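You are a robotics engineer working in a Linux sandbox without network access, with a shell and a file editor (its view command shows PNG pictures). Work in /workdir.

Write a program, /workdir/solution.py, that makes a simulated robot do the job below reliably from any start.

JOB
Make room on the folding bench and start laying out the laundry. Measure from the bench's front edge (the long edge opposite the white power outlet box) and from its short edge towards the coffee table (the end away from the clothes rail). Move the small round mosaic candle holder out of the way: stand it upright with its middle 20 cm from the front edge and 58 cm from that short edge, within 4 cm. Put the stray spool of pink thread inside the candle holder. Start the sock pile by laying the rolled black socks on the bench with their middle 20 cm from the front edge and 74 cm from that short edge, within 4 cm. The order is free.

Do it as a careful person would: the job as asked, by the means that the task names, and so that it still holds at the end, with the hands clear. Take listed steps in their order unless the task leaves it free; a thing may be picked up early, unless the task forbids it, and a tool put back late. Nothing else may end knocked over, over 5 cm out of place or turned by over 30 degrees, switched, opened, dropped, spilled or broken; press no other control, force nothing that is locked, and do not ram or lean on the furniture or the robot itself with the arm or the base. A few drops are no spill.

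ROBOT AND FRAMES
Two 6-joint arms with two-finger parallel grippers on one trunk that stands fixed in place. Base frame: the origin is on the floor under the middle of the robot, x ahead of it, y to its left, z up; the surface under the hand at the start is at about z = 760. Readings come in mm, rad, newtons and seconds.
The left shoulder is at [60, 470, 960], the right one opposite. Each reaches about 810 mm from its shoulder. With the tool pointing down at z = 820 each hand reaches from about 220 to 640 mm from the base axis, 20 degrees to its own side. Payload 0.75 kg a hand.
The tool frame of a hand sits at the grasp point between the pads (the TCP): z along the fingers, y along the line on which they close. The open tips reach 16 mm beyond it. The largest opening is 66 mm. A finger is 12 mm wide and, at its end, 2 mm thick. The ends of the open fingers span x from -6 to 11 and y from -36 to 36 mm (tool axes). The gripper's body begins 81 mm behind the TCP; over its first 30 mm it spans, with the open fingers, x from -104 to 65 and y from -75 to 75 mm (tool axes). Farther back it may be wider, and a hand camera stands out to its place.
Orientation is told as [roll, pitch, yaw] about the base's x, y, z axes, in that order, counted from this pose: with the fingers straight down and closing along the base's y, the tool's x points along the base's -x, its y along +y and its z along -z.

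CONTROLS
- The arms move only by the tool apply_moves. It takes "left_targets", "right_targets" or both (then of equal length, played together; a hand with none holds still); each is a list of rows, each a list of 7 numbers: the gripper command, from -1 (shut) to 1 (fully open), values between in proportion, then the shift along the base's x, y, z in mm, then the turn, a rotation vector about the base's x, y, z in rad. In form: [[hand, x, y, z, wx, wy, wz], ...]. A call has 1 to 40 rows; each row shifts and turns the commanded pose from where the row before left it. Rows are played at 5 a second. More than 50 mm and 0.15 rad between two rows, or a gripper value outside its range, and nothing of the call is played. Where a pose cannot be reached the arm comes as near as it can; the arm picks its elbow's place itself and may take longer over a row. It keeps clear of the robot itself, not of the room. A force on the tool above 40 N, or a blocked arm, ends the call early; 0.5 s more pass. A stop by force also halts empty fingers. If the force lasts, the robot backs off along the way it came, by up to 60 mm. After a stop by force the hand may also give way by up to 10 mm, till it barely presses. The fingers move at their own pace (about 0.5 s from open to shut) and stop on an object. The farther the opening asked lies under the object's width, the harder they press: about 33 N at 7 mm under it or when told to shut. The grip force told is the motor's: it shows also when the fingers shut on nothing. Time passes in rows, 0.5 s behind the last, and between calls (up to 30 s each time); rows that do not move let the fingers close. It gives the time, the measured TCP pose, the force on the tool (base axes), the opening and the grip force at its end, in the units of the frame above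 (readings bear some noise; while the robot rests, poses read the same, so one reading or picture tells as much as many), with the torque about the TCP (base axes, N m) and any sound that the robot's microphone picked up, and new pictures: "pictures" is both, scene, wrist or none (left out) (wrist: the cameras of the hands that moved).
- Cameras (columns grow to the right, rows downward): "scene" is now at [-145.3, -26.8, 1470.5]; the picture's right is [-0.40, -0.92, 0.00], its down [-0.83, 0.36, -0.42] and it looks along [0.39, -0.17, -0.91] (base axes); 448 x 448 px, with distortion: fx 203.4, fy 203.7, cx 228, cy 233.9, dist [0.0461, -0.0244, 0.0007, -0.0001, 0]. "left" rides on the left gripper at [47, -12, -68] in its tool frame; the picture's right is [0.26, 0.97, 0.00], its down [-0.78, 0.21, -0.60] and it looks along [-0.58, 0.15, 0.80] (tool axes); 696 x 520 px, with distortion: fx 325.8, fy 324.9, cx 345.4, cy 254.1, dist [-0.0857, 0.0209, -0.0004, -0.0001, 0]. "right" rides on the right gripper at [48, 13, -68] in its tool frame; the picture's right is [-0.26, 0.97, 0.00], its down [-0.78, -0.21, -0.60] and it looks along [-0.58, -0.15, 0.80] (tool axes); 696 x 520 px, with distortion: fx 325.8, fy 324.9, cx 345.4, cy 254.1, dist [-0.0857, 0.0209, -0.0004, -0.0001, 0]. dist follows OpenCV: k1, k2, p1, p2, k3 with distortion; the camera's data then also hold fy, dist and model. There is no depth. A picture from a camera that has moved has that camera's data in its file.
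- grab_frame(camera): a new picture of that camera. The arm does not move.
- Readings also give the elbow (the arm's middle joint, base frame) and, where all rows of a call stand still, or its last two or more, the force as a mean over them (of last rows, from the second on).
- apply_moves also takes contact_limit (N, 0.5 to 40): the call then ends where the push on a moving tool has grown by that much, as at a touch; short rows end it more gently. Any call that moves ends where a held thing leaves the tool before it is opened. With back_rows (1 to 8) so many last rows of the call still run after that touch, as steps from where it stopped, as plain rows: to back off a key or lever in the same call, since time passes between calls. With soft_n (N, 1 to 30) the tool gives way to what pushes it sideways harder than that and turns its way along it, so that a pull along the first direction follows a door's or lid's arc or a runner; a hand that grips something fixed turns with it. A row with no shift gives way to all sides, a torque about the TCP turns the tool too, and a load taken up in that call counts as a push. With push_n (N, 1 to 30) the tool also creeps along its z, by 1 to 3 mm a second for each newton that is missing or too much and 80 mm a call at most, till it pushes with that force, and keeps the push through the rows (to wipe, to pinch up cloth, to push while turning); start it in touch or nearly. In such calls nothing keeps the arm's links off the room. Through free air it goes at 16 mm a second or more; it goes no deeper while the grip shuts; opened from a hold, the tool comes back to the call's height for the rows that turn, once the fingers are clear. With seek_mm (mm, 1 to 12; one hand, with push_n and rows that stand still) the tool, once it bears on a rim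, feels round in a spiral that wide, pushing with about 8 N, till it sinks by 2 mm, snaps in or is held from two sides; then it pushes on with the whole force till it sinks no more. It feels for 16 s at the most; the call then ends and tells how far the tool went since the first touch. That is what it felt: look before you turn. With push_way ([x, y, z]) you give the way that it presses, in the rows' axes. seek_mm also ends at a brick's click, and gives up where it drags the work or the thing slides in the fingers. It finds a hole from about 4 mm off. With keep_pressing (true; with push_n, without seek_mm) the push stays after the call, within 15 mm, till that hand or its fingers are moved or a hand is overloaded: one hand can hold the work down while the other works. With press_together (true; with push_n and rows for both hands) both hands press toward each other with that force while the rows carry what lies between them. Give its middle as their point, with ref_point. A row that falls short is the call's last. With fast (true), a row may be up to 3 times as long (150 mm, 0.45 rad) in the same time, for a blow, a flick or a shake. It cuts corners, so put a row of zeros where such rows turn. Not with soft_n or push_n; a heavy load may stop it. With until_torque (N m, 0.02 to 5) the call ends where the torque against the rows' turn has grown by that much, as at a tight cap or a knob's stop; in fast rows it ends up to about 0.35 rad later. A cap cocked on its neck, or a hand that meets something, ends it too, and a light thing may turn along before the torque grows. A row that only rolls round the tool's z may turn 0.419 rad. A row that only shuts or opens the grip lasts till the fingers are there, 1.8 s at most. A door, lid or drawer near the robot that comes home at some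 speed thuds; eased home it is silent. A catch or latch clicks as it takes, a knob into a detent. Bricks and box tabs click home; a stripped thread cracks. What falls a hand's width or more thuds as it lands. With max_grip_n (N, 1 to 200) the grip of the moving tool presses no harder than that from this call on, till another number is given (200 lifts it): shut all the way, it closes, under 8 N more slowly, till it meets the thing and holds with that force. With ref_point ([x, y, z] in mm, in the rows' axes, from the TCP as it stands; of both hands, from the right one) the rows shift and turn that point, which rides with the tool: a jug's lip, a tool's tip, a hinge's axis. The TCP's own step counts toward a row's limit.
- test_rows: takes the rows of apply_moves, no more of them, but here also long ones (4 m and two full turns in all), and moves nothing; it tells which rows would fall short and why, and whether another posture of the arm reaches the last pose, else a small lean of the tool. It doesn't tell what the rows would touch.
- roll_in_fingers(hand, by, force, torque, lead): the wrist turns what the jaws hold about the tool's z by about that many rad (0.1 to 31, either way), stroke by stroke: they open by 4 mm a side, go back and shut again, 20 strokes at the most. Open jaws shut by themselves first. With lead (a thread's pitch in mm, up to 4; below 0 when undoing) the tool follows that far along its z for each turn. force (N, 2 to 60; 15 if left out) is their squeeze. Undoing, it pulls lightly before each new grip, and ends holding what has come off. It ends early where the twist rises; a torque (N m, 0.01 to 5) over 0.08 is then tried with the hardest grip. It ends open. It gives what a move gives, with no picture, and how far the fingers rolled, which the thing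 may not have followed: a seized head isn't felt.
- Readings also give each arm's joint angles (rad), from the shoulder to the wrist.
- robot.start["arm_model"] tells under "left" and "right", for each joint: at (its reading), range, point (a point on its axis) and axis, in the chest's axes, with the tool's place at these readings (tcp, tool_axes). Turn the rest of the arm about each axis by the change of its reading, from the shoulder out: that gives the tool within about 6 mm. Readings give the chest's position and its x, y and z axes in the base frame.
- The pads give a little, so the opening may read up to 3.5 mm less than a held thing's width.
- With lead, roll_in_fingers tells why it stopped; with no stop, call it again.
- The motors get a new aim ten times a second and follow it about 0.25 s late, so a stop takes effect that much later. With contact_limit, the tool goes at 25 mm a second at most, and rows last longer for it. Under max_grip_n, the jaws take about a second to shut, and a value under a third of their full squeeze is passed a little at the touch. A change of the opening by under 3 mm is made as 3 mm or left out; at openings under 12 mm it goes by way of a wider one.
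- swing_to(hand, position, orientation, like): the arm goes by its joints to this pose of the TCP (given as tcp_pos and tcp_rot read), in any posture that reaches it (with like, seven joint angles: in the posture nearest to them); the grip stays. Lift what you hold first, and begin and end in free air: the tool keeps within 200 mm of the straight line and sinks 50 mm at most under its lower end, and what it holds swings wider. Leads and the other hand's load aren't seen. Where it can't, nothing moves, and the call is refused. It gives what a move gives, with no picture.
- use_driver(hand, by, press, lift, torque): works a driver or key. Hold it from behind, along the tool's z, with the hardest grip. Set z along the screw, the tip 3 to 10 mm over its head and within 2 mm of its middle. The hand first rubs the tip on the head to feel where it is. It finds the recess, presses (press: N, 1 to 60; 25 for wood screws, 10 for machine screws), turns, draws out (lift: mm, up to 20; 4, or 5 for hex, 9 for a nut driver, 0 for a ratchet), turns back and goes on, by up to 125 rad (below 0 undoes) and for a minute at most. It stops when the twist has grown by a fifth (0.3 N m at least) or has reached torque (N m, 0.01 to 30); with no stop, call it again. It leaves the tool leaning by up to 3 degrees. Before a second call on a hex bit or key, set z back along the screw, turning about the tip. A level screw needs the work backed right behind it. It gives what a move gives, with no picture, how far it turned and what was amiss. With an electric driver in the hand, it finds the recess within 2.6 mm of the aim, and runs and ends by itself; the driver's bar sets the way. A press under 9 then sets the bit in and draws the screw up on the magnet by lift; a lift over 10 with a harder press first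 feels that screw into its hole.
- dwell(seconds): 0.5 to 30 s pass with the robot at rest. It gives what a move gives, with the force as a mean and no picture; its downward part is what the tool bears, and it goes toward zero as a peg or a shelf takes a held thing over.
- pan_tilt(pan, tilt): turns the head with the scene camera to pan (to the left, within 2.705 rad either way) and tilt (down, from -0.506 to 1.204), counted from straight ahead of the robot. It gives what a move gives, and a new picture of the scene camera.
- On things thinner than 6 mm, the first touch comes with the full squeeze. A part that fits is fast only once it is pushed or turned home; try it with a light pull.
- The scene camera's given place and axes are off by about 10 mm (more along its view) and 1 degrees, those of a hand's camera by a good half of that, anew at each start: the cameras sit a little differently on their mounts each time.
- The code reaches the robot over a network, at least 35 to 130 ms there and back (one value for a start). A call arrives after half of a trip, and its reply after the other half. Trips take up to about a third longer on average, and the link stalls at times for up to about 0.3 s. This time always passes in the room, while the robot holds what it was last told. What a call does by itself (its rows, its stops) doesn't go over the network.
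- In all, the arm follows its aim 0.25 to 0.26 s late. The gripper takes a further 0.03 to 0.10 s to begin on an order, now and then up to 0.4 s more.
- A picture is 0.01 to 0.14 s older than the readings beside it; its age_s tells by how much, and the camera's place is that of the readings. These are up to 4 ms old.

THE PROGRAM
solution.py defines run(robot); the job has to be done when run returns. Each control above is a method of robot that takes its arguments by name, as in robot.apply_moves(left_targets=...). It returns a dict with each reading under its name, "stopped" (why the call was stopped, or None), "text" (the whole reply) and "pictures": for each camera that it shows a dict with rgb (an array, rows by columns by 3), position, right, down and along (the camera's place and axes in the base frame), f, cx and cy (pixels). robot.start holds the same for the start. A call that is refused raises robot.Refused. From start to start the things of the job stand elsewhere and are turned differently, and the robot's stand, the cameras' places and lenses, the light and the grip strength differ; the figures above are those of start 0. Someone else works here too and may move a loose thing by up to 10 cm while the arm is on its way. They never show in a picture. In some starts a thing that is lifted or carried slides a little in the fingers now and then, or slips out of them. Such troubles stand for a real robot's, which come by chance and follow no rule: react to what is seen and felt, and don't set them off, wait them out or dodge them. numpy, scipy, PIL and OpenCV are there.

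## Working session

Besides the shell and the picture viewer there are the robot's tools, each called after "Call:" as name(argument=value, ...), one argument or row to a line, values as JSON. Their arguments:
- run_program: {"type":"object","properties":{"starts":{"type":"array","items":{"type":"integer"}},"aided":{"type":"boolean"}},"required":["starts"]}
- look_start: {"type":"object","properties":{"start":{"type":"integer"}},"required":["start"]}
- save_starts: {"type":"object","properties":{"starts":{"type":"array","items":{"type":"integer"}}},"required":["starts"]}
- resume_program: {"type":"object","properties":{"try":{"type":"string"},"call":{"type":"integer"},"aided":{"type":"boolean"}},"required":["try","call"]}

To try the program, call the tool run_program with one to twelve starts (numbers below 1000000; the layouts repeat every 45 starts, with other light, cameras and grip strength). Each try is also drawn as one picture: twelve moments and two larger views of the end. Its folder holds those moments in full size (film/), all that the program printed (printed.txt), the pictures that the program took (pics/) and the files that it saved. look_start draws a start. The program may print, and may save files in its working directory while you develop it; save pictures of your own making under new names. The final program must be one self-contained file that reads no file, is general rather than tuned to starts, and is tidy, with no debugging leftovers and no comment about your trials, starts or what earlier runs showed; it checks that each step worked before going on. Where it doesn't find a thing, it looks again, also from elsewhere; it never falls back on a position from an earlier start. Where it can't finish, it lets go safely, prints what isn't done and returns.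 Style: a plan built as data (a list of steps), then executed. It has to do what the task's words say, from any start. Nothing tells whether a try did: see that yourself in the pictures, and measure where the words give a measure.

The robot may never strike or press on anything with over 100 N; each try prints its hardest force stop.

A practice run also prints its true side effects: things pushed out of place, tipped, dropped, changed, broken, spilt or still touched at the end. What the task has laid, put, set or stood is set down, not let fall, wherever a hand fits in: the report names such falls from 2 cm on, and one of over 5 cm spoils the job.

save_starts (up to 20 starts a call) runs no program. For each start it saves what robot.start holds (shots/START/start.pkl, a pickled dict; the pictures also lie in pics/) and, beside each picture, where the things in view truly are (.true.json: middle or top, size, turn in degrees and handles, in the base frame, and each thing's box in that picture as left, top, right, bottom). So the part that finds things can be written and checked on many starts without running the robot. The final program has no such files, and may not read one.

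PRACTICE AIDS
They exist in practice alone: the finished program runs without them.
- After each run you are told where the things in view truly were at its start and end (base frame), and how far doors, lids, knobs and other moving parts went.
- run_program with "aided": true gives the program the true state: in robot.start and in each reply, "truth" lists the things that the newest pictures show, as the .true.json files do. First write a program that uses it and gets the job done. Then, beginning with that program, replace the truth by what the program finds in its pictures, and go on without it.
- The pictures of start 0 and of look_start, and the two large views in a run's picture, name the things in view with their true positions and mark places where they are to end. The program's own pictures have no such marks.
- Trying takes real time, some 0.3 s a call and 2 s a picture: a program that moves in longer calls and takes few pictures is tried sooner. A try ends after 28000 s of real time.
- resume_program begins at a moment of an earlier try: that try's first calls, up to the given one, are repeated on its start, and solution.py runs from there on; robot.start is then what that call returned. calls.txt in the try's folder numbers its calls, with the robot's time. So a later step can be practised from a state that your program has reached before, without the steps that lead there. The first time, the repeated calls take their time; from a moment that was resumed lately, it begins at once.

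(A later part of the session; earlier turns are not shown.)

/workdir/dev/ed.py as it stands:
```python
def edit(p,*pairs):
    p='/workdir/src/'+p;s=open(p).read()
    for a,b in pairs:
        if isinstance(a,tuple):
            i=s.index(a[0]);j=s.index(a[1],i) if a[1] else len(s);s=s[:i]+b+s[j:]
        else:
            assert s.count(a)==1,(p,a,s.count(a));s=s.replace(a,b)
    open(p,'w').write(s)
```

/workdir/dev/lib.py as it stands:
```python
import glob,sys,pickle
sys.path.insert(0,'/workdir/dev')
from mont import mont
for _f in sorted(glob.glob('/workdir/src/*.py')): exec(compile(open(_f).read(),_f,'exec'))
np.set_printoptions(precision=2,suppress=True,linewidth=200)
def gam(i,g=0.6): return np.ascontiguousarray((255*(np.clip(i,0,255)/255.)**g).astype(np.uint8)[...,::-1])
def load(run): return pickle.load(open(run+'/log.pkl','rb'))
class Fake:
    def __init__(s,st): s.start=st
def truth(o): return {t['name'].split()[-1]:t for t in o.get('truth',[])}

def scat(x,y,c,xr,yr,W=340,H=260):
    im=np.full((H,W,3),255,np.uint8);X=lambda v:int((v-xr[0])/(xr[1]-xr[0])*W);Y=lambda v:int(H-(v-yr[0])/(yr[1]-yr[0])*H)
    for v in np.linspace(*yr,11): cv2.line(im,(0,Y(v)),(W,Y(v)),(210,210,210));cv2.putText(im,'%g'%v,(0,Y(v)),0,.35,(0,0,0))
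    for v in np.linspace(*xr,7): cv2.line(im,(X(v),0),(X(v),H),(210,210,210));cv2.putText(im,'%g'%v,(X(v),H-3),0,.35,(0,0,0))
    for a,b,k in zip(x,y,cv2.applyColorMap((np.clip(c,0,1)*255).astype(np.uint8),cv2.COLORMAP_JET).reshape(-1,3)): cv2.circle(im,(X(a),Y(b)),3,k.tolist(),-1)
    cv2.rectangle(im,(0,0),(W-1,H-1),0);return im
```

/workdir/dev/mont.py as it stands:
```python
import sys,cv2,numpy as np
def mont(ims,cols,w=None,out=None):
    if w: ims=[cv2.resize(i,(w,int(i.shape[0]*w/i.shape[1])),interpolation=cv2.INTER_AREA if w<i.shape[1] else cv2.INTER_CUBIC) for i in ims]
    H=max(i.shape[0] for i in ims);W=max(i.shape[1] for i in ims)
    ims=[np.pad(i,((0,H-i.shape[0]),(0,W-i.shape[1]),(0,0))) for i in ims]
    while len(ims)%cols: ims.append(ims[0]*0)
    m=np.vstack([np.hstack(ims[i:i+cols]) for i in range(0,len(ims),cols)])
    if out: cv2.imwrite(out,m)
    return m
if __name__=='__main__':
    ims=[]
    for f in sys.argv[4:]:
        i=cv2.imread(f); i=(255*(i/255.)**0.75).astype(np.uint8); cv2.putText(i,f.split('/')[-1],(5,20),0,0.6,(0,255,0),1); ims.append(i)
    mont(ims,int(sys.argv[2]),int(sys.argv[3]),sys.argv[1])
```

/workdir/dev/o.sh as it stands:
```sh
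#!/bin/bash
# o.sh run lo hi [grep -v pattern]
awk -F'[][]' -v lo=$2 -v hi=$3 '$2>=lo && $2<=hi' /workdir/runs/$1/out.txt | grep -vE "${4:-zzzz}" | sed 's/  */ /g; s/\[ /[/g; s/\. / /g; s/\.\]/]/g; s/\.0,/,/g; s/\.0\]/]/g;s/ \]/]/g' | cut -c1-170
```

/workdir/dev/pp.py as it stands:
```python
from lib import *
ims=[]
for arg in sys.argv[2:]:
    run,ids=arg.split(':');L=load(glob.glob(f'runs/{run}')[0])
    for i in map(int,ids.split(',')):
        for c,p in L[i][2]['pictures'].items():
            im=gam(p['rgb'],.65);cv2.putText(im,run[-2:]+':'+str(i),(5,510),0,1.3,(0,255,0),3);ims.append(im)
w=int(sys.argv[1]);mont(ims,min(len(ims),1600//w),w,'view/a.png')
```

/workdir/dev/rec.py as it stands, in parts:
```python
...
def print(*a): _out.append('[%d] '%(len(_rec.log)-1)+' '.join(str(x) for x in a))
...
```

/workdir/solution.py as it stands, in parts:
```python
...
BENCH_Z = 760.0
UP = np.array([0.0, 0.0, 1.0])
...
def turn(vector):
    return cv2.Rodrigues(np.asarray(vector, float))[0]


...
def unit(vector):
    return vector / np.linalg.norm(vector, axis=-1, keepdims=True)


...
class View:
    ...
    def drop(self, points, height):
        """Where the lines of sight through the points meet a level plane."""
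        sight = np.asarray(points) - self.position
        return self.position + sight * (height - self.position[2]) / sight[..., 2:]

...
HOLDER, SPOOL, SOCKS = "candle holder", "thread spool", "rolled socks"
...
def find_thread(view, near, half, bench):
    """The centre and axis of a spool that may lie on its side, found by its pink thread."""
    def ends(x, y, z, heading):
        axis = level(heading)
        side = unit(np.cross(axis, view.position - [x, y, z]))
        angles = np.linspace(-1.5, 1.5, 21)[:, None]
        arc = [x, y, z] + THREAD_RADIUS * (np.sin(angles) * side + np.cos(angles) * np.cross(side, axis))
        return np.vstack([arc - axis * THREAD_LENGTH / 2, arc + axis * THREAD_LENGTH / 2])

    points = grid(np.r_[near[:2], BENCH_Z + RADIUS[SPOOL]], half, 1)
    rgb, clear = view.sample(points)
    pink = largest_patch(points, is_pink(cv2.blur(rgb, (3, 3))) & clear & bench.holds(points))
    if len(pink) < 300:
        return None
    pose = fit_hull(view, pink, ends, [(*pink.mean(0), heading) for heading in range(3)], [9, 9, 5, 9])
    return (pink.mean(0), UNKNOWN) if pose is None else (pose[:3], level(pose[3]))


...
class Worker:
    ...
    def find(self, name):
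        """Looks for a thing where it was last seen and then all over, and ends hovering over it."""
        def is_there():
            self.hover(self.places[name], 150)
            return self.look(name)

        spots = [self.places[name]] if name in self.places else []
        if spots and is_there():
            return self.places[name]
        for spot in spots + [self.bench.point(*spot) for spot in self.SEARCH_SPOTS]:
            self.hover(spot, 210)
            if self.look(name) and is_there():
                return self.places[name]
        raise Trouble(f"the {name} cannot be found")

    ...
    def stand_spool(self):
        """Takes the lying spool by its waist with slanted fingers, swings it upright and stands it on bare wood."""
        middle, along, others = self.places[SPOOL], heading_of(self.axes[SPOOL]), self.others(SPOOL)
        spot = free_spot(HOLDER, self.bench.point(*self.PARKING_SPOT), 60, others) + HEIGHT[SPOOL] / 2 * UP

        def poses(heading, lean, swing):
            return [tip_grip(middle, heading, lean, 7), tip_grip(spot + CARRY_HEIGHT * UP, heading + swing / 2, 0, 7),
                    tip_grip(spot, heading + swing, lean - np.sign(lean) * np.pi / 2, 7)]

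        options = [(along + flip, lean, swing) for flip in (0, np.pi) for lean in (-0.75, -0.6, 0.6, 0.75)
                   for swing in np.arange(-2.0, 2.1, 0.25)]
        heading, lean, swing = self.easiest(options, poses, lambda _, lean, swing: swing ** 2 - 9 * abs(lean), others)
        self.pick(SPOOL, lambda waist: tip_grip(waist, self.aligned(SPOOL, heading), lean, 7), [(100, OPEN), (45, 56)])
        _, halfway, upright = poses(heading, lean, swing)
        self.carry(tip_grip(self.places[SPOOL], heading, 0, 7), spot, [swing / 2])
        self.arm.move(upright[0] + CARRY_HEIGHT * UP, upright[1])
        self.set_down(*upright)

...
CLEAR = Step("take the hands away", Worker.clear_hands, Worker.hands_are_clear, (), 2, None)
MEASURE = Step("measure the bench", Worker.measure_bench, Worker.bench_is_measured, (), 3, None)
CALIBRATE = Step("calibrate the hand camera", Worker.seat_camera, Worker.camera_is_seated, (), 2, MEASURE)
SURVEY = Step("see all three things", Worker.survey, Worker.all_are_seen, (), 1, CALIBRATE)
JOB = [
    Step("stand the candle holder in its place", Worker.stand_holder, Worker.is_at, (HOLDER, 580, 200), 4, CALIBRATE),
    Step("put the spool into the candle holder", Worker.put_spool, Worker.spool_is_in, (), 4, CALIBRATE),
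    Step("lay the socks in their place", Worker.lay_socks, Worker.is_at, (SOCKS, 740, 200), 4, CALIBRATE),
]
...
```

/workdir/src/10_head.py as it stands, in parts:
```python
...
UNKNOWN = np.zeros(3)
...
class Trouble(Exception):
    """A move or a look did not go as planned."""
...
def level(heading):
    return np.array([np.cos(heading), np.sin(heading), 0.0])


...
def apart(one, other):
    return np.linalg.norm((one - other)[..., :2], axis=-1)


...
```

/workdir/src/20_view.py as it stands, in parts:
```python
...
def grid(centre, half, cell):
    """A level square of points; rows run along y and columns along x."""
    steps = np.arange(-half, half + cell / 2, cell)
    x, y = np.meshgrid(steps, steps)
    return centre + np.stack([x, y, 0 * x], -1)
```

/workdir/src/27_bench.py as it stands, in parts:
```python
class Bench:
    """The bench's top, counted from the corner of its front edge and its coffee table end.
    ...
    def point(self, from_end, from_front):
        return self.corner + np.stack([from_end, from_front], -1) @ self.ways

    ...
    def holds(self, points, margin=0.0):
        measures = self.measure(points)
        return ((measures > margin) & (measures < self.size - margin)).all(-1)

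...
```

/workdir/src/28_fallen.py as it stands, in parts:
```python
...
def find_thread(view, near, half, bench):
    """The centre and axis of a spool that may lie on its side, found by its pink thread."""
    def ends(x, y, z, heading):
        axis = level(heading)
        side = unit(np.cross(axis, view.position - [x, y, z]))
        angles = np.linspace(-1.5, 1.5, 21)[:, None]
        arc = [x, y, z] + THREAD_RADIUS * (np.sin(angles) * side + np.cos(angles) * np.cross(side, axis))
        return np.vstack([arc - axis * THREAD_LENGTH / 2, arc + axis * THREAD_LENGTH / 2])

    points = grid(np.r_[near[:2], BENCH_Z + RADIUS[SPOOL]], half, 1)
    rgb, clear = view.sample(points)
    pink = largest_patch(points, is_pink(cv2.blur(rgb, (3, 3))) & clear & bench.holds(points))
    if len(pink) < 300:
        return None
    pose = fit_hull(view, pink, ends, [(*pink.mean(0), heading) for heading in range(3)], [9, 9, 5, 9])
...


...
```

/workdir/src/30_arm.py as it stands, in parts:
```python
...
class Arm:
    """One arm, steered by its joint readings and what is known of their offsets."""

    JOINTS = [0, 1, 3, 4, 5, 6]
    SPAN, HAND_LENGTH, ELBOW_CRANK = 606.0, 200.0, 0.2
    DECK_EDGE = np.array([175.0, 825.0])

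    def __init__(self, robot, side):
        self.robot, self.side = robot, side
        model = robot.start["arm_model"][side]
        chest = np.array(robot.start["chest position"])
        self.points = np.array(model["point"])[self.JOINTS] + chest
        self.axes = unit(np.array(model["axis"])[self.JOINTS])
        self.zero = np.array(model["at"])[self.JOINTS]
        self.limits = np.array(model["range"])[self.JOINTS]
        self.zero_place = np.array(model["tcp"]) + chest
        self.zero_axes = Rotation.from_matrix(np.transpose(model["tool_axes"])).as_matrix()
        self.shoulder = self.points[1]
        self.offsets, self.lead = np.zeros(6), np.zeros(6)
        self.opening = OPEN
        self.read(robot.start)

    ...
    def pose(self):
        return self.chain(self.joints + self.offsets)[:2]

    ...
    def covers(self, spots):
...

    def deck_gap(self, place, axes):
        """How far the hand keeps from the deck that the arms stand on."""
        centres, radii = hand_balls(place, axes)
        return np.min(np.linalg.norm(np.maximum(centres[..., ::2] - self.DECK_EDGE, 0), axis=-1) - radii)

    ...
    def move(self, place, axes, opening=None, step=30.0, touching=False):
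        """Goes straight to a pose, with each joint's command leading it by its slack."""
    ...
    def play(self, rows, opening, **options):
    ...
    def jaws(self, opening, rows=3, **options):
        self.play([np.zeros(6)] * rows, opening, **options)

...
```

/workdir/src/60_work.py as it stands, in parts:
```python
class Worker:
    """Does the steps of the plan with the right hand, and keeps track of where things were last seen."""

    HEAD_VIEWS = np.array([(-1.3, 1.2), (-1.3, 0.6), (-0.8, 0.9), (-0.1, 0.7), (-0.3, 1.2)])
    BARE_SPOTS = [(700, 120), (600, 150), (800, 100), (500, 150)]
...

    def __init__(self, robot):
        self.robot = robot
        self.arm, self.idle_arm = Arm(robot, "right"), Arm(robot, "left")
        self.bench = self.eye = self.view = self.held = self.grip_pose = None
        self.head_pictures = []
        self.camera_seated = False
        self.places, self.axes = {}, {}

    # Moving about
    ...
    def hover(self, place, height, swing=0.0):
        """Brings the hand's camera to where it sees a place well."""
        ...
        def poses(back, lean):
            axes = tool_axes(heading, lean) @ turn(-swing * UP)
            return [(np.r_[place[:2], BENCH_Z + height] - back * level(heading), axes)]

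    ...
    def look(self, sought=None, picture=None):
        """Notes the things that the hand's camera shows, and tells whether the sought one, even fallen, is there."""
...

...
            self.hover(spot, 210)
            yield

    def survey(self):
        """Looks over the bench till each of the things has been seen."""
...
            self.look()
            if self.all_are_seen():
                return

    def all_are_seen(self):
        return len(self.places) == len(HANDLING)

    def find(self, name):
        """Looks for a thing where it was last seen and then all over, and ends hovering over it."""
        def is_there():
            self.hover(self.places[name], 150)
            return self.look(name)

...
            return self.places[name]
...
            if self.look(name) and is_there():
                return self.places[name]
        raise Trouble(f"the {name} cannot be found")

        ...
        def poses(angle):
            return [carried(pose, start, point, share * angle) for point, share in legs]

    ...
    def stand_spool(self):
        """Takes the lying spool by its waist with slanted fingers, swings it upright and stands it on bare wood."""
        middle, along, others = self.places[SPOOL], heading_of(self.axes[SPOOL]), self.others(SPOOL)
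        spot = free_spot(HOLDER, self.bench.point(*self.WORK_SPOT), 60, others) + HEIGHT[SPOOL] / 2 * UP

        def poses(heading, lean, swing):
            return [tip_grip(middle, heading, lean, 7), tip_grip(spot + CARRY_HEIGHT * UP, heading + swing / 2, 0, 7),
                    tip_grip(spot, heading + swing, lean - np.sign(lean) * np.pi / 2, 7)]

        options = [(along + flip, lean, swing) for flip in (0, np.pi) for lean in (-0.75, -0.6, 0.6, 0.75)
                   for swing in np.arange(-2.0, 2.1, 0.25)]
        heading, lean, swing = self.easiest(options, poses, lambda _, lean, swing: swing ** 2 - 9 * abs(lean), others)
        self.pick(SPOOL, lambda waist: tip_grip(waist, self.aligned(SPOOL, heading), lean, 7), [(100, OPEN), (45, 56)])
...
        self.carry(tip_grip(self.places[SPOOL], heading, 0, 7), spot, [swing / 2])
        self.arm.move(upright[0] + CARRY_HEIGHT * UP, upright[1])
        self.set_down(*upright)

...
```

View /workdir/view/a.png

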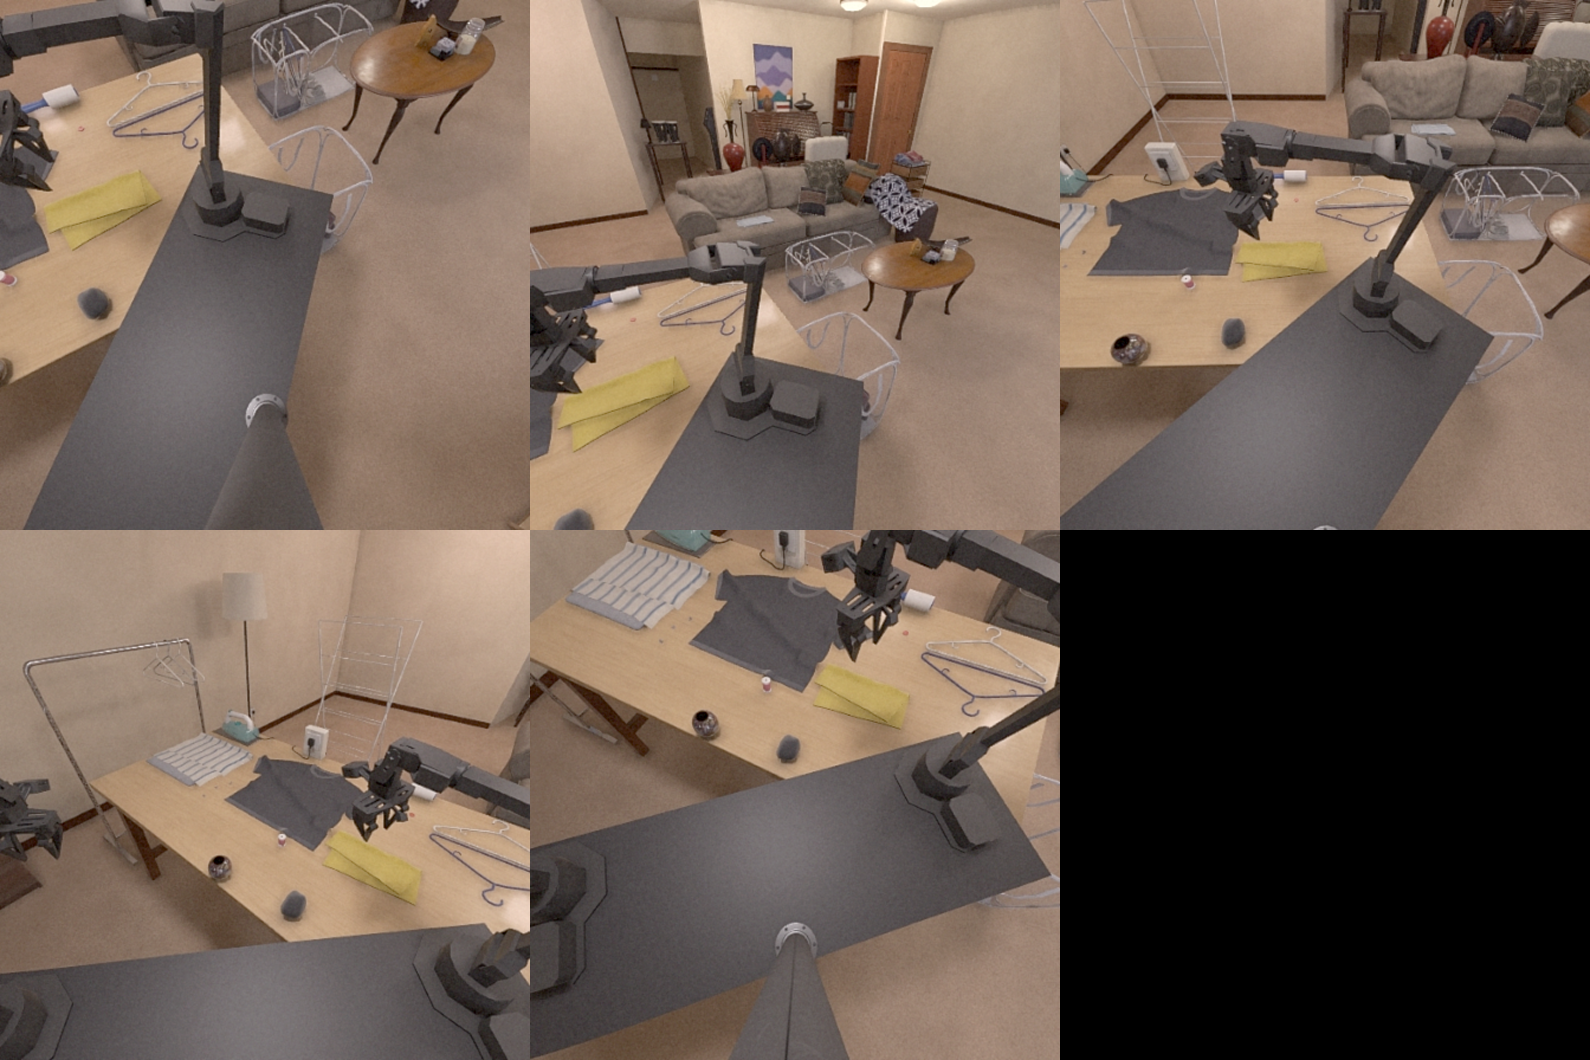

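```bash
cd /workdir && cat > /tmp/e.py <<'E'
import sys; sys.path.insert(0,'/workdir/dev')
from ed import edit
edit('60_work.py',
 (('    BARE_SPOTS =','    def __init__'),'''    BARE_SPOTS = [(700, 120), (600, 150), (800, 100), (500, 150)]
    WORK_SPOT = (800, 150)

'''),
 (('    def survey(self):','    def all_are_seen'),'''    def sweep(self, near):
        """Takes the camera over all of the bench that is within reach, nearest spots first, pausing at each."""
        spots = grid(near, 900, 150).reshape(-1, 3)
        spots = spots[self.bench.holds(spots, -20) & self.arm.commands(spots)]
        for spot in spots[np.argsort(apart(spots, near), kind="stable")]:
            self.hover(spot, 210)
            yield

    def survey(self):
        """Looks over the bench till each of the things has been seen."""
        for _ in self.sweep(self.bench.point(*self.WORK_SPOT)):
            self.look()
            if self.all_are_seen():
                return

'''),
 (('        spots = [self.places[name]] if name in self.places else []','        raise Trouble(f"the {name} cannot be found")'),'''        if name in self.places and is_there():
            return self.places[name]
        for _ in self.sweep(self.places.get(name, self.bench.point(*self.WORK_SPOT))):
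            if self.look(name) and is_there():
                return self.places[name]
'''),
 ('self.bench.point(*self.PARKING_SPOT)','self.bench.point(*self.WORK_SPOT)'),
 ('        _, halfway, upright = poses(heading, lean, swing)\n','        upright = poses(heading, lean, swing)[-1]\n'),
)
edit('30_arm.py',
 ('    def deck_gap(','''    def commands(self, spots):
        """Which spots of the bench lie in front of the deck and within the arm's range."""
        reach = apart(spots, self.shoulder)
        return (spots[..., 0] > self.DECK_EDGE[0]) & (reach > 190) & (reach < 820)

    def deck_gap('''))
edit('28_fallen.py',
 ('    return (pink.mean(0), UNKNOWN) if pose is None else (pose[:3], level(pose[3]))','    return None if pose is None else (pose[:3], level(pose[3]))'))
E
python3 /tmp/e.py; sed -i 's/self.arm.commands(/self.arm.covers(/' src/60_work.py; sed -i 's/def commands(/def covers(/' src/30_arm.py
cat > dev/t41.py <<'E'
from lib import *
import json
# where things start, in bench coordinates and distance from the shoulder
rows=[]
for d in sorted(glob.glob('shots/*'),key=lambda s:int(s.split('/')[-1])):
    T={}
    for f in glob.glob(d+'/**/*.true.json',recursive=True):
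        j=json.load(open(f))
        for t in (j if isinstance(j,list) else j.get('things',[])): T[t['name'].split()[-1]]=t
    if 'bench' not in T: print(d,list(T)); continue
    g=np.array(T['bench']['top'][:2])+[-7,-106]
    w=np.array([level(np.pi/4)[:2],level(-np.pi/4)[:2]])
    r=[]
    for n in('holder','spool','socks'):
        if n in T:
            c=np.array(T[n]['centre'][:2]); r+=list((c-g)@w.T+[580,200])+[np.hypot(*(c-[60,-470]))]
        else: r+=[np.nan]*3
    rows.append(r)
rows=np.array(rows);print(np.nanmin(rows,0),np.nanmedian(rows,0),np.nanmax(rows,0),sep='\n')
L=load('runs/014_start30');w=Worker(Fake(L[0][2]));w.bench=Bench(-240,-550,.79)
w.arm.move=lambda p,a,*r,**k: print('   ->',p.round())
for _ in w.sweep(w.bench.point(800,150)): pass
E
python3 dev/t41.py | paste -sd' ' | sed 's/easiest/\n/g'
```

```text
[734.86  37.37 463.06 724.25 252.33 414.7  682.53  86.86 320.37] [909.51 121.51 597.63 832.44 268.59 569.14 683.24  87.57 418.49] [969.62 204.95 698.31 975.27 294.75 664.26 683.24  88.28 468.  ] 
 [22.67  0.15] 0.4    -> [ 414. -104.  970.] 
 [0. 0.] 0.0    -> [ 430. -237.  970.] 
 [0. 0.] 0.0    -> [280. -87. 970.] 
 [72.46  0.45] 1.2    -> [ 521. -130.  970.] 
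 [72.46  0.45] 1.2    -> [388.   3. 970.] 
 [0. 0.] 0.0    -> [ 280. -237.  970.] 
 [46.4  0.3] 0.8    -> [ 537. -256.  970.] 
 [154.45   0.6 ] 2.1    -> [472. -48. 970.] 
 [0. 0.] 0.0    -> [ 430. -387.  970.] 
 [139.74   0.75] 2.3    -> [ 608. -157.  970.] 
 [0. 0.] 0.0    -> [ 280. -387.  970.] 
 [22.67  0.15] 0.4    -> [ 557. -391.  970.] 
 [102.62   0.6 ] 1.7    -> [ 633. -271.  970.] 
 [114.03   0.45] 1.6    -> [ 616. -401.  970.] 
 [0. 0.] 0.0    -> [ 430. -537.  970.] 
 [0. 0.] 0.0    -> [ 280. -537.  970.] 
 [22.67  0.15] 0.4    -> [ 557. -534.  970.] 
 [114.03   0.45] 1.6    -> [ 616. -526.  970.] 
 [0. 0.] 0.0    -> [ 430. -687.  970.] 
 [0. 0.] 0.0    -> [ 280. -687.  970.] 
 [54.75  0.15] 0.7    -> [ 529. -666.  970.] 
 [102.62   0.6 ] 1.6    -> [ 632. -656.  970.] 
 [22.67  0.15] 0.4    -> [ 414. -821.  970.] 
 [0. 0.] 0.0    -> [ 280. -837.  970.] 
 [72.46  0.45] 1.2    -> [ 520. -795.  970.] 
 [154.45   0.6 ] 2.2    -> [ 594. -763.  970.] 
 [72.46  0.45] 1.2    -> [ 388. -928.  970.] 
 [54.75  0.15] 0.7    -> [ 258. -937.  970.] 
 [154.45   0.6 ] 2.1    -> [ 470. -878.  970.]
```

```bash
cd /workdir && cat > /tmp/e.py <<'E'
import sys; sys.path.insert(0,'/workdir/dev')
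from ed import edit
edit('60_work.py',
 ('''        spots = grid(near, 900, 150).reshape(-1, 3)
        spots = spots[self.bench.holds(spots, -20) & self.arm.covers(spots)]
        for spot in spots[np.argsort(apart(spots, near), kind="stable")]:
''','''        spots = self.arm.spots_in_range(150)
        for spot in sorted(spots[self.bench.holds(spots, -30)], key=lambda spot: apart(spot, near)):
'''))
edit('30_arm.py',
 (('    def covers(','    def deck_gap('),'''    def spots_in_range(self, spacing):
        """Spots at the bench's height, from just in front of the deck out to the arm's full reach."""
        nearest = np.array([self.DECK_EDGE[0] + 85, self.shoulder[1], BENCH_Z])
        spots = grid(nearest, 6 * spacing, spacing).reshape(-1, 3)
        return spots[(spots[:, 0] >= nearest[0]) & (apart(spots, self.shoulder) < self.REACH)]

'''),
 ('SPAN, HAND_LENGTH, ELBOW_CRANK = 606.0, 200.0, 0.2','REACH, SPAN, HAND_LENGTH, ELBOW_CRANK = 810.0, 606.0, 200.0, 0.2'))
E
python3 /tmp/e.py; python3 dev/t41.py | paste -sd' ' | sed 's/easiest/\n/g' | head -40
cat > dev/drop.py <<'E'

# practice harness: lays the spool on its side once (opens the fingers low over the bench while moving)
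_carry=Worker.carry
_state={}
def _carry2(self,pose,end,*a):
    if self.held==DROP and not _state.get(id(self)):
        _state[id(self)]=1
        rng=np.random.default_rng(int(abs(pose[0]).sum()*10))
        p,ax=self.arm.pose()
        self.arm.move(p+28*UP,ax,step=12)
        part=rng.uniform(0.15,0.9); way=(np.r_[end[:2],0]-np.r_[self.places[DROP][:2],0])
        self.arm.move(p+28*UP+way*part,turn(UP*rng.uniform(-.5,.5))@pose[1],step=24)
        self.arm.play([np.r_[unit(way)*20,0,0,0]]*2,45 if DROP==SPOOL else 25)
        self.arm.jaws(0)
        raise Trouble('practice drop')
    return _carry(self,pose,end,*a)
Worker.carry=_carry2
E
cat > dev/bdrop.sh <<'E'
cd /workdir; (cat src/*.py dev/rec.py dev/drop.py; echo "DROP=$1"; echo "PLAN=[CLEAR,MEASURE,CALIBRATE,SURVEY,*[JOB[i] for i in $2]]") > solution.py && python3 -c "import solution"
E
sh dev/bdrop.sh SPOOL "(0,1)"
```

```text
[734.86  37.37 463.06 724.25 252.33 414.7  682.53  86.86 320.37] [909.51 121.51 597.63 832.44 268.59 569.14 683.24  87.57 418.49] [969.62 204.95 698.31 975.27 294.75 664.26 683.24  88.28 468.  ] 
 [46.4  0.3] 0.8    -> [382. -57. 970.] 
 [0. 0.] 0.0    -> [ 410. -170.  970.] 
 [114.03   0.45] 1.6    -> [475. -96. 970.] 
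 [46.4  0.3] 0.8    -> [ 520. -194.  970.] 
 [30.41  0.  ] 0.3    -> [248. -48. 970.] 
 [0. 0.] 0.0    -> [ 260. -170.  970.] 
 [102.62   0.6 ] 1.6    -> [358.  41. 970.] 
 [0. 0.] 0.0    -> [ 410. -320.  970.] 
 [139.74   0.75] 2.3    -> [471.  23. 970.] 
 [22.67  0.15] 0.4    -> [ 538. -326.  970.] 
 [0. 0.] 0.0    -> [ 260. -320.  970.] 
 [139.74   0.75] 2.7    -> [595. -99. 970.] 
 [102.62   0.6 ] 1.8    -> [ 617. -213.  970.] 
 [114.03   0.45] 1.6    -> [ 599. -346.  970.] 
 [0. 0.] 0.0    -> [ 410. -470.  970.] 
 [30.41  0.  ] 0.3    -> [ 530. -470.  970.] 
 [0. 0.] 0.0    -> [ 260. -470.  970.] 
 [72.46  0.45] 1.3    -> [ 638. -470.  970.] 
 [0. 0.] 0.0    -> [ 410. -620.  970.] 
 [22.67  0.15] 0.4    -> [ 538. -613.  970.] 
 [0. 0.] 0.0    -> [ 260. -620.  970.] 
 [139.74   0.75] 3.2    -> [ 720. -470.  970.] 
 [114.03   0.45] 1.6    -> [ 599. -594.  970.] 
 [0. 0.] 0.0    -> [ 410. -770.  970.] 
 [46.4  0.3] 0.8    -> [ 520. -746.  970.] 
 [0. 0.] 0.0    -> [ 260. -770.  970.] 
 [102.62   0.6 ] 1.8    -> [ 617. -727.  970.] 
 [46.4  0.3] 0.8    -> [ 382. -883.  970.] 
 [114.03   0.45] 1.6    -> [ 475. -844.  970.] 
 [30.41  0.  ] 0.3    -> [ 248. -892.  970.] 
 [139.74   0.75] 2.7    -> [ 595. -840.  970.] 
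 [102.62   0.6 ] 1.6    -> [ 358. -981.  970.] 
 [139.74   0.75] 2.3    -> [ 471. -963.  970.] 
 [72.46  0.45] 1.2    -> [  237. -1001.   970.]
```

Call:
run_program(
  starts=[1,2,3,5,9,14],
  aided=true,
)

```text
start 1: the program ran to its end; ended at 297 s after 229 calls; force stops 0; side effects: none; picture: runs/015_start1/film.png
truly, at the start (base frame, mm): mosaic candle holder middle [426.0, 16.0, 794.0], turned 120.0 degrees; front of the bench top [354.0, -141.0, 760.0], turned -135.0 degrees; thread spool middle [524.0, -146.0, 781.0], turned -103.0 degrees; rolled socks middle [340.0, -95.0, 781.0]; washcloth middle [478.0, -391.0, 766.0], its own corners [[487.0, -224.0, 763.0], [313.0, -462.0, 763.0], [346.0, -429.0, 769.0], [580.0, -257.0, 763.0]], 59% lying open
truly, at the end (base frame, mm): mosaic candle holder middle [350.0, -250.0, 794.0], turned 167.0 degrees; front of the bench top [354.0, -141.0, 760.0], turned -135.0 degrees; thread spool middle [474.0, -60.0, 781.0], turned 89.0 degrees; rolled socks middle [340.0, -95.0, 781.0]; washcloth middle [478.0, -391.0, 766.0], its own corners [[487.0, -224.0, 763.0], [313.0, -462.0, 763.0], [346.0, -429.0, 769.0], [580.0, -257.0, 763.0]], 58% lying open

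start 2: the program ran to its end; ended at 101 s after 92 calls; force stops 0; side effects: none; picture: runs/015_start2/film.png
truly, at the start (base frame, mm): mosaic candle holder middle [295.0, -71.0, 794.0], turned 104.0 degrees; front of the bench top [283.0, -212.0, 760.0], turned -135.0 degrees; thread spool middle [460.0, -236.0, 781.0], turned 63.0 degrees; rolled socks middle [269.0, -166.0, 781.0]; washcloth middle [407.0, -461.0, 766.0], its own corners [[417.0, -295.0, 763.0], [242.0, -533.0, 763.0], [276.0, -499.0, 769.0], [509.0, -327.0, 763.0]], 59% lying open
truly, at the end (base frame, mm): mosaic candle holder middle [284.0, -318.0, 794.0], turned 76.0 degrees; front of the bench top [283.0, -212.0, 760.0], turned -135.0 degrees; thread spool middle [284.0, -317.0, 786.0], turned 70.0 degrees; rolled socks middle [269.0, -166.0, 781.0]; washcloth middle [407.0, -461.0, 766.0], its own corners [[417.0, -295.0, 763.0], [242.0, -533.0, 763.0], [276.0, -499.0, 769.0], [509.0, -327.0, 763.0]], 59% lying open

start 3: the program ran to its end; ended at 124 s after 103 calls; force stops 0; side effects: none; picture: runs/015_start3/film.png
truly, at the start (base frame, mm): mosaic candle holder middle [418.0, -168.0, 794.0], turned 132.0 degrees; front of the bench top [247.0, -247.0, 760.0], turned -135.0 degrees; thread spool middle [517.0, -152.0, 781.0], turned 20.0 degrees; rolled socks middle [234.0, -201.0, 781.0]; washcloth middle [372.0, -497.0, 766.0], its own corners [[381.0, -330.0, 763.0], [207.0, -568.0, 763.0], [240.0, -535.0, 769.0], [474.0, -363.0, 763.0]], 59% lying open
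truly, at the end (base frame, mm): mosaic candle holder middle [249.0, -353.0, 794.0], turned 118.0 degrees; front of the bench top [247.0, -247.0, 760.0], turned -135.0 degrees; thread spool middle [254.0, -354.0, 786.0], turned 43.0 degrees; rolled socks middle [234.0, -201.0, 781.0]; washcloth middle [372.0, -497.0, 766.0], its own corners [[381.0, -330.0, 763.0], [207.0, -568.0, 763.0], [240.0, -535.0, 769.0], [474.0, -363.0, 763.0]], 59% lying open

start 5: the program ran to its end; ended at 316 s after 242 calls; force stops 0; side effects: none; picture: runs/015_start5/film.png
truly, at the start (base frame, mm): mosaic candle holder middle [419.0, -172.0, 794.0], turned 106.0 degrees; front of the bench top [318.0, -177.0, 760.0], turned -135.0 degrees; thread spool middle [522.0, -205.0, 781.0], turned -133.0 degrees; rolled socks middle [304.0, -130.0, 781.0]; washcloth middle [443.0, -426.0, 766.0], its own corners [[452.0, -259.0, 763.0], [277.0, -497.0, 763.0], [311.0, -464.0, 769.0], [544.0, -292.0, 763.0]], 59% lying open
truly, at the end (base frame, mm): mosaic candle holder middle [313.0, -286.0, 794.0], turned 91.0 degrees; front of the bench top [318.0, -177.0, 760.0], turned -135.0 degrees; thread spool middle [434.0, -94.0, 781.0], turned -147.0 degrees; rolled socks middle [304.0, -130.0, 781.0]; washcloth middle [443.0, -426.0, 766.0], its own corners [[452.0, -259.0, 763.0], [277.0, -497.0, 763.0], [311.0, -464.0, 769.0], [544.0, -292.0, 763.0]], 59% lying open

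start 9: the program ran to its end; ended at 320 s after 234 calls; force stops 0; side effects: none; picture: runs/015_start9/film.png
truly, at the start (base frame, mm): mosaic candle holder middle [366.0, -117.0, 794.0], turned 162.0 degrees; front of the bench top [283.0, -212.0, 760.0], turned -135.0 degrees; thread spool middle [611.0, -99.0, 781.0], turned -101.0 degrees; rolled socks middle [269.0, -166.0, 781.0]; washcloth middle [407.0, -461.0, 766.0], its own corners [[416.0, -295.0, 763.0], [242.0, -533.0, 763.0], [276.0, -499.0, 769.0], [509.0, -328.0, 763.0]], 59% lying open
truly, at the end (base frame, mm):

start 14: the program ran to its end; ended at 122 s after 104 calls; force stops 0; side effects: none; picture: runs/015_start14/film.png
truly, at the start (base frame, mm): mosaic candle holder middle [566.0, -1.0, 794.0], turned 88.0 degrees; front of the bench top [318.0, -177.0, 760.0], turned -135.0 degrees; thread spool middle [453.0, -221.0, 781.0], turned -35.0 degrees; rolled socks middle [304.0, -130.0, 781.0]; washcloth middle [443.0, -426.0, 766.0], its own corners [[452.0, -259.0, 763.0], [277.0, -497.0, 763.0], [311.0, -464.0, 769.0], [544.0, -292.0, 763.0]], 59% lying open
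truly, at the end (base frame, mm): mosaic candle holder middle [323.0, -280.0, 794.0], turned 159.0 degrees; front of the bench top [318.0, -177.0, 760.0], turned -135.0 degrees; thread spool middle [325.0, -277.0, 786.0], turned -11.0 degrees; rolled socks middle [304.0, -130.0, 781.0]; washcloth middle [443.0, -426.0, 766.0], its own corners [[452.0, -259.0, 763.0], [277.0, -497.0, 763.0], [311.0, -464.0, 769.0], [544.0, -292.0, 763.0]], 59% lying open
```

```bash
cd /workdir; grep -HE "While|done|mishap" runs/015_*/out.txt | cut -c1-200; bash dev/o.sh 015_start1 54 130 "move|note|edge"
```

```text
runs/015_start1/out.txt:[56] While trying to put the spool into the candle holder: practice drop
runs/015_start1/out.txt:[57] SNAP mishap w 0.0 tcp [ 423. -209.  843.] ([350.0, -250.0, 794.0], 0) ([462.0, -240.0, 776.0], 83) ([340.0, -95.0, 781.0], None)
runs/015_start1/out.txt:[157] While trying to put the spool into the candle holder: the thread spool cannot be found
runs/015_start1/out.txt:[227] While trying to put the spool into the candle holder: the thread spool cannot be found
runs/015_start1/out.txt:[229] Not done: put the spool into the candle holder
runs/015_start14/out.txt:[59] While trying to put the spool into the candle holder: practice drop
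runs/015_start14/out.txt:[60] SNAP mishap w 0.0 tcp [ 376. -253.  840.] ([323.0, -280.0, 794.0], 0) ([421.0, -234.0, 781.0], 0) ([304.0, -130.0, 781.0], None)
runs/015_start14/out.txt:[69] While trying to put the spool into the candle holder: the thread spool is no longer where it was
runs/015_start14/out.txt:[104] All done.
runs/015_start2/out.txt:[56] While trying to put the spool into the candle holder: practice drop
runs/015_start2/out.txt:[57] SNAP mishap w 0.0 tcp [ 335. -290.  841.] ([284.0, -318.0, 794.0], 0) ([377.0, -276.0, 781.0], 0) ([269.0, -166.0, 781.0], None)
runs/015_start2/out.txt:[92] All done.
runs/015_start3/out.txt:[15] While trying to stand the candle holder in its place: the candle holder is no longer where it was
runs/015_start3/out.txt:[67] While trying to put the spool into the candle holder: practice drop
runs/015_start3/out.txt:[68] SNAP mishap w 0.0 tcp [ 373. -256.  835.] ([249.0, -353.0, 794.0], 0) ([405.0, -238.0, 781.0], 0) ([234.0, -201.0, 781.0], None)
runs/015_start3/out.txt:[103] All done.
runs/015_start5/out.txt:[58] While trying to put the spool into the candle holder: practice drop
runs/015_start5/out.txt:[59] SNAP mishap w 0.0 tcp [ 412. -244.  839.] ([313.0, -286.0, 794.0], 0) ([424.0, -190.0, 774.0], 90) ([304.0, -130.0, 781.0], None)
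runs/015_start5/out.txt:[168] While trying to put the spool into the candle holder: the thread spool cannot be found
runs/015_start5/out.txt:[240] While trying to put the spool into the candle holder: the thread spool cannot be found
runs/015_start5/out.txt:[242] Not done: put the spool into the candle holder
runs/015_start9/out.txt:[56] While trying to put the spool into the candle holder: practice drop
runs/015_start9/out.txt:[57] SNAP mishap w 0.0 tcp [ 338. -277.  831.] ([279.0, -317.0, 794.0], 0) ([360.0, -233.0, 774.0], 90) ([269.0, -166.0, 781.0], None)
runs/015_start9/out.txt:[160] While trying to put the spool into the candle holder: the thread spool cannot be found
runs/015_start9/out.txt:[232] While trying to put the spool into the candle holder: the thread spool cannot be found
runs/015_start9/out.txt:[234] Not done: put the spool into the candle holder
[56] While trying to put the spool into the candle holder: practice drop
[57] SNAP mishap w 0.0 tcp [423 -209 843] ([350, -250, 794], 0) ([462, -240, 776], 83) ([340, -95, 781], None)
[58] easiest [0 0] 0.0
[60] seen ('candle holder', ([348., -251., 828]), ([-2., -1]))
[60] STEP put the spool into the candle holder
[60] easiest [0 0] 0.0
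[62] hull [458.19 -240.55 784.36 1.8] [0.5 1.01 1.38] -0.19 [-0.47 0.13 2.05 -0.02]
[62] seen ('rolled socks', ([341., -101., 783]), ([1., -6])) ('thread spool', ([458., -241., 784]), ([-4., -1]), ([-0.23, 0.97, 0]))
[62] easiest [1.8 -0.75 0] 2.7
[64] hull [460.5 -239.58 777.86 1.81] [0.46 1.04 1.21] -0.14 [-0.15 0.61 0.75 -0.02]
[64] seen ('thread spool', ([460., -240., 778]), ([-2., 0]), ([-0.24, 0.97, 0]))
[66] hull [461.19 -240.75 776.91 1.8] [0.52 0.85 1.03] -0.1 [-0.15 0.48 0.56 -0.02]
[66] seen ('thread spool', ([461., -241., 777]), ([-1., -1]), ([-0.23, 0.97, 0]))
[68] SNAP at grip w 55.6 tcp [459 -232 778] ([350, -250, 794], 0) ([462, -240, 776], 83) ([340, -95, 781], None)
[69] easiest [0] 15.8
[69] route [464.9 -150.04 776.91] 28.0
[71] SNAP lifted w 22.4 tcp [459 -238 811] ([350, -250, 794], 0) ([462, -245, 810], 83) ([340, -95, 781], None)
[74] SNAP carried w 22.4 tcp [467 -54 816] ([350, -250, 794], 0) ([469, -58, 809], 127) ([340, -95, 781], None)
[82] SNAP down w 22.4 tcp [473 -62 791] ([350, -250, 794], 0) ([472, -57, 783], 174) ([340, -95, 781], None)
[84] SNAP open w 44.6 tcp [473 -62 791] ([350, -250, 794], 0) ([474, -60, 781], 180) ([340, -95, 781], None)
[86] SNAP backed w 44.6 tcp [480 -77 804] ([350, -250, 794], 0) ([474, -60, 781], 180) ([340, -95, 781], None)
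[87] easiest [0 0] 0.0
[89] seen ('candle holder', ([348., -252., 828]), ([-2., -2]))
[89] STEP put the spool into the candle holder
[89] easiest [27.84 0.3] 0.6
[91] seen
[91] easiest [46.4 0.3] 0.8
[93] seen
[93] easiest [114.03 0.45] 1.6
[95] seen
[95] easiest [0 0] 0.0
[97] hull [507.87 -17.63 673.49 2.27] [1.09 2.82 4.45] 0.99 [4.24 5.34 -20.12 0.03]
[97] seen ('rolled socks', ([339., -101., 783]), ([-1., -6]))
[97] easiest [46.4 0.3] 0.8
[99] seen
[99] easiest [102.62 0.6] 1.6
[101] seen
[101] easiest [139.74 0.75] 2.3
[103] seen
[103] easiest [30.41 0] 0.3
[105] seen ('rolled socks', ([334., -97., 783]), ([-6., -2]))
[105] easiest [0 0] 0.0
[107] hull [509.87 -40.83 732.67 2.23] [0.51 1.98 3.21] 0.53 [4.32 2.43 -8.29 0.03]
[107] seen ('rolled socks', ([334., -101., 783]), ([-6., -6])) ('candle holder', ([348., -251., 828]), ([-2., -1]))
[107] easiest [139.74 0.75] 2.7
[109] seen
[109] easiest [102.62 0.6] 1.8
[111] seen
[111] easiest [0 0] 0.0
[113] seen ('rolled socks', ([337., -108., 783]), ([-3., -13]))
[113] easiest [22.67 0.15] 0.4
[115] seen
[115] easiest [0 0] 0.0
[117] hull [490.46 -43.02 758.42 2.41] [0.54 2.64 3.68] 0.45 [1.69 1.87 -3.14 0.05]
[117] seen ('candle holder', ([349., -251., 828]), ([-1., -1]))
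[117] easiest [114.03 0.45] 1.6
[119] seen
[119] easiest [0 0] 0.0
[121] seen
[121] easiest [30.41 0] 0.3
[123] seen
[123] easiest [0 0] 0.0
[125] seen
[125] easiest [72.46 0.45] 1.3
[127] hull [769.87 -763.28 625.96 2.25] [1.4 2.64 3.2] 1.02 [8.07 -12.16 -29.63 0.03]
[127] seen
[127] easiest [0 0] 0.0
[129] seen
[129] easiest [139.74 0.75] 3.2
```

```bash
cd /workdir && grep -E "SNAP (down|open|backed)|STEP" runs/015_start5/out.txt runs/015_start9/out.txt | cut -c1-190; python3 dev/pp.py 530 015_start1:66,91,117,127 015_start5:94 015_start9:92
```

```text
runs/015_start5/out.txt:[0] STEP take the hands away
runs/015_start5/out.txt:[2] STEP measure the bench
runs/015_start5/out.txt:[7] STEP calibrate the hand camera
runs/015_start5/out.txt:[9] STEP see all three things
runs/015_start5/out.txt:[13] STEP stand the candle holder in its place
runs/015_start5/out.txt:[36] SNAP down w 3.4 tcp [ 333. -297.  828.] ([314.0, -288.0, 796.0], 5) ([522.0, -205.0, 781.0], 0) ([304.0, -130.0, 781.0], None)
runs/015_start5/out.txt:[38] SNAP open w 10.4 tcp [ 333. -297.  828.] ([313.0, -286.0, 794.0], 0) ([522.0, -205.0, 781.0], 0) ([304.0, -130.0, 781.0], None)
runs/015_start5/out.txt:[40] SNAP backed w 10.4 tcp [ 322. -288.  837.] ([313.0, -286.0, 794.0], 0) ([522.0, -205.0, 781.0], 0) ([304.0, -130.0, 781.0], None)
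runs/015_start5/out.txt:[45] STEP put the spool into the candle holder
runs/015_start5/out.txt:[62] STEP put the spool into the candle holder
runs/015_start5/out.txt:[91] SNAP down w 22.1 tcp [431. -89. 788.] ([313.0, -286.0, 794.0], 0) ([433.0, -95.0, 782.0], 178) ([304.0, -130.0, 781.0], None)
runs/015_start5/out.txt:[93] SNAP open w 44.1 tcp [431. -88. 788.] ([313.0, -286.0, 794.0], 0) ([434.0, -94.0, 781.0], 180) ([304.0, -130.0, 781.0], None)
runs/015_start5/out.txt:[95] SNAP backed w 44.1 tcp [417. -78. 796.] ([313.0, -286.0, 794.0], 0) ([434.0, -94.0, 781.0], 180) ([304.0, -130.0, 781.0], None)
runs/015_start5/out.txt:[98] STEP put the spool into the candle holder
runs/015_start5/out.txt:[170] STEP put the spool into the candle holder
runs/015_start9/out.txt:[0] STEP take the hands away
runs/015_start9/out.txt:[2] STEP measure the bench
runs/015_start9/out.txt:[7] STEP calibrate the hand camera
runs/015_start9/out.txt:[9] STEP see all three things
runs/015_start9/out.txt:[11] STEP stand the candle holder in its place
runs/015_start9/out.txt:[34] SNAP down w 3.0 tcp [ 269. -294.  826.] ([279.0, -316.0, 796.0], 6) ([611.0, -99.0, 781.0], 0) ([269.0, -166.0, 781.0], None)
runs/015_start9/out.txt:[36] SNAP open w 9.9 tcp [ 269. -295.  825.] ([279.0, -317.0, 794.0], 0) ([611.0, -99.0, 781.0], 0) ([269.0, -166.0, 781.0], None)
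runs/015_start9/out.txt:[38] SNAP backed w 9.9 tcp [ 277. -308.  838.] ([279.0, -317.0, 794.0], 0) ([611.0, -99.0, 781.0], 0) ([269.0, -166.0, 781.0], None)
runs/015_start9/out.txt:[43] STEP put the spool into the candle holder
runs/015_start9/out.txt:[60] STEP put the spool into the candle holder
runs/015_start9/out.txt:[83] SNAP down w 22.1 tcp [ 395. -120.  789.] ([279.0, -317.0, 794.0], 0) ([404.0, -126.0, 782.0], 177) ([269.0, -166.0, 781.0], None)
runs/015_start9/out.txt:[85] SNAP open w 44.1 tcp [ 395. -120.  789.] ([279.0, -317.0, 794.0], 0) ([404.0, -126.0, 782.0], 177) ([269.0, -166.0, 781.0], None)
runs/015_start9/out.txt:[87] SNAP backed w 44.1 tcp [ 382. -111.  797.] ([279.0, -317.0, 794.0], 0) ([404.0, -126.0, 782.0], 177) ([269.0, -166.0, 781.0], None)
runs/015_start9/out.txt:[90] STEP put the spool into the candle holder
runs/015_start9/out.txt:[162] STEP put the spool into the candle holder
```

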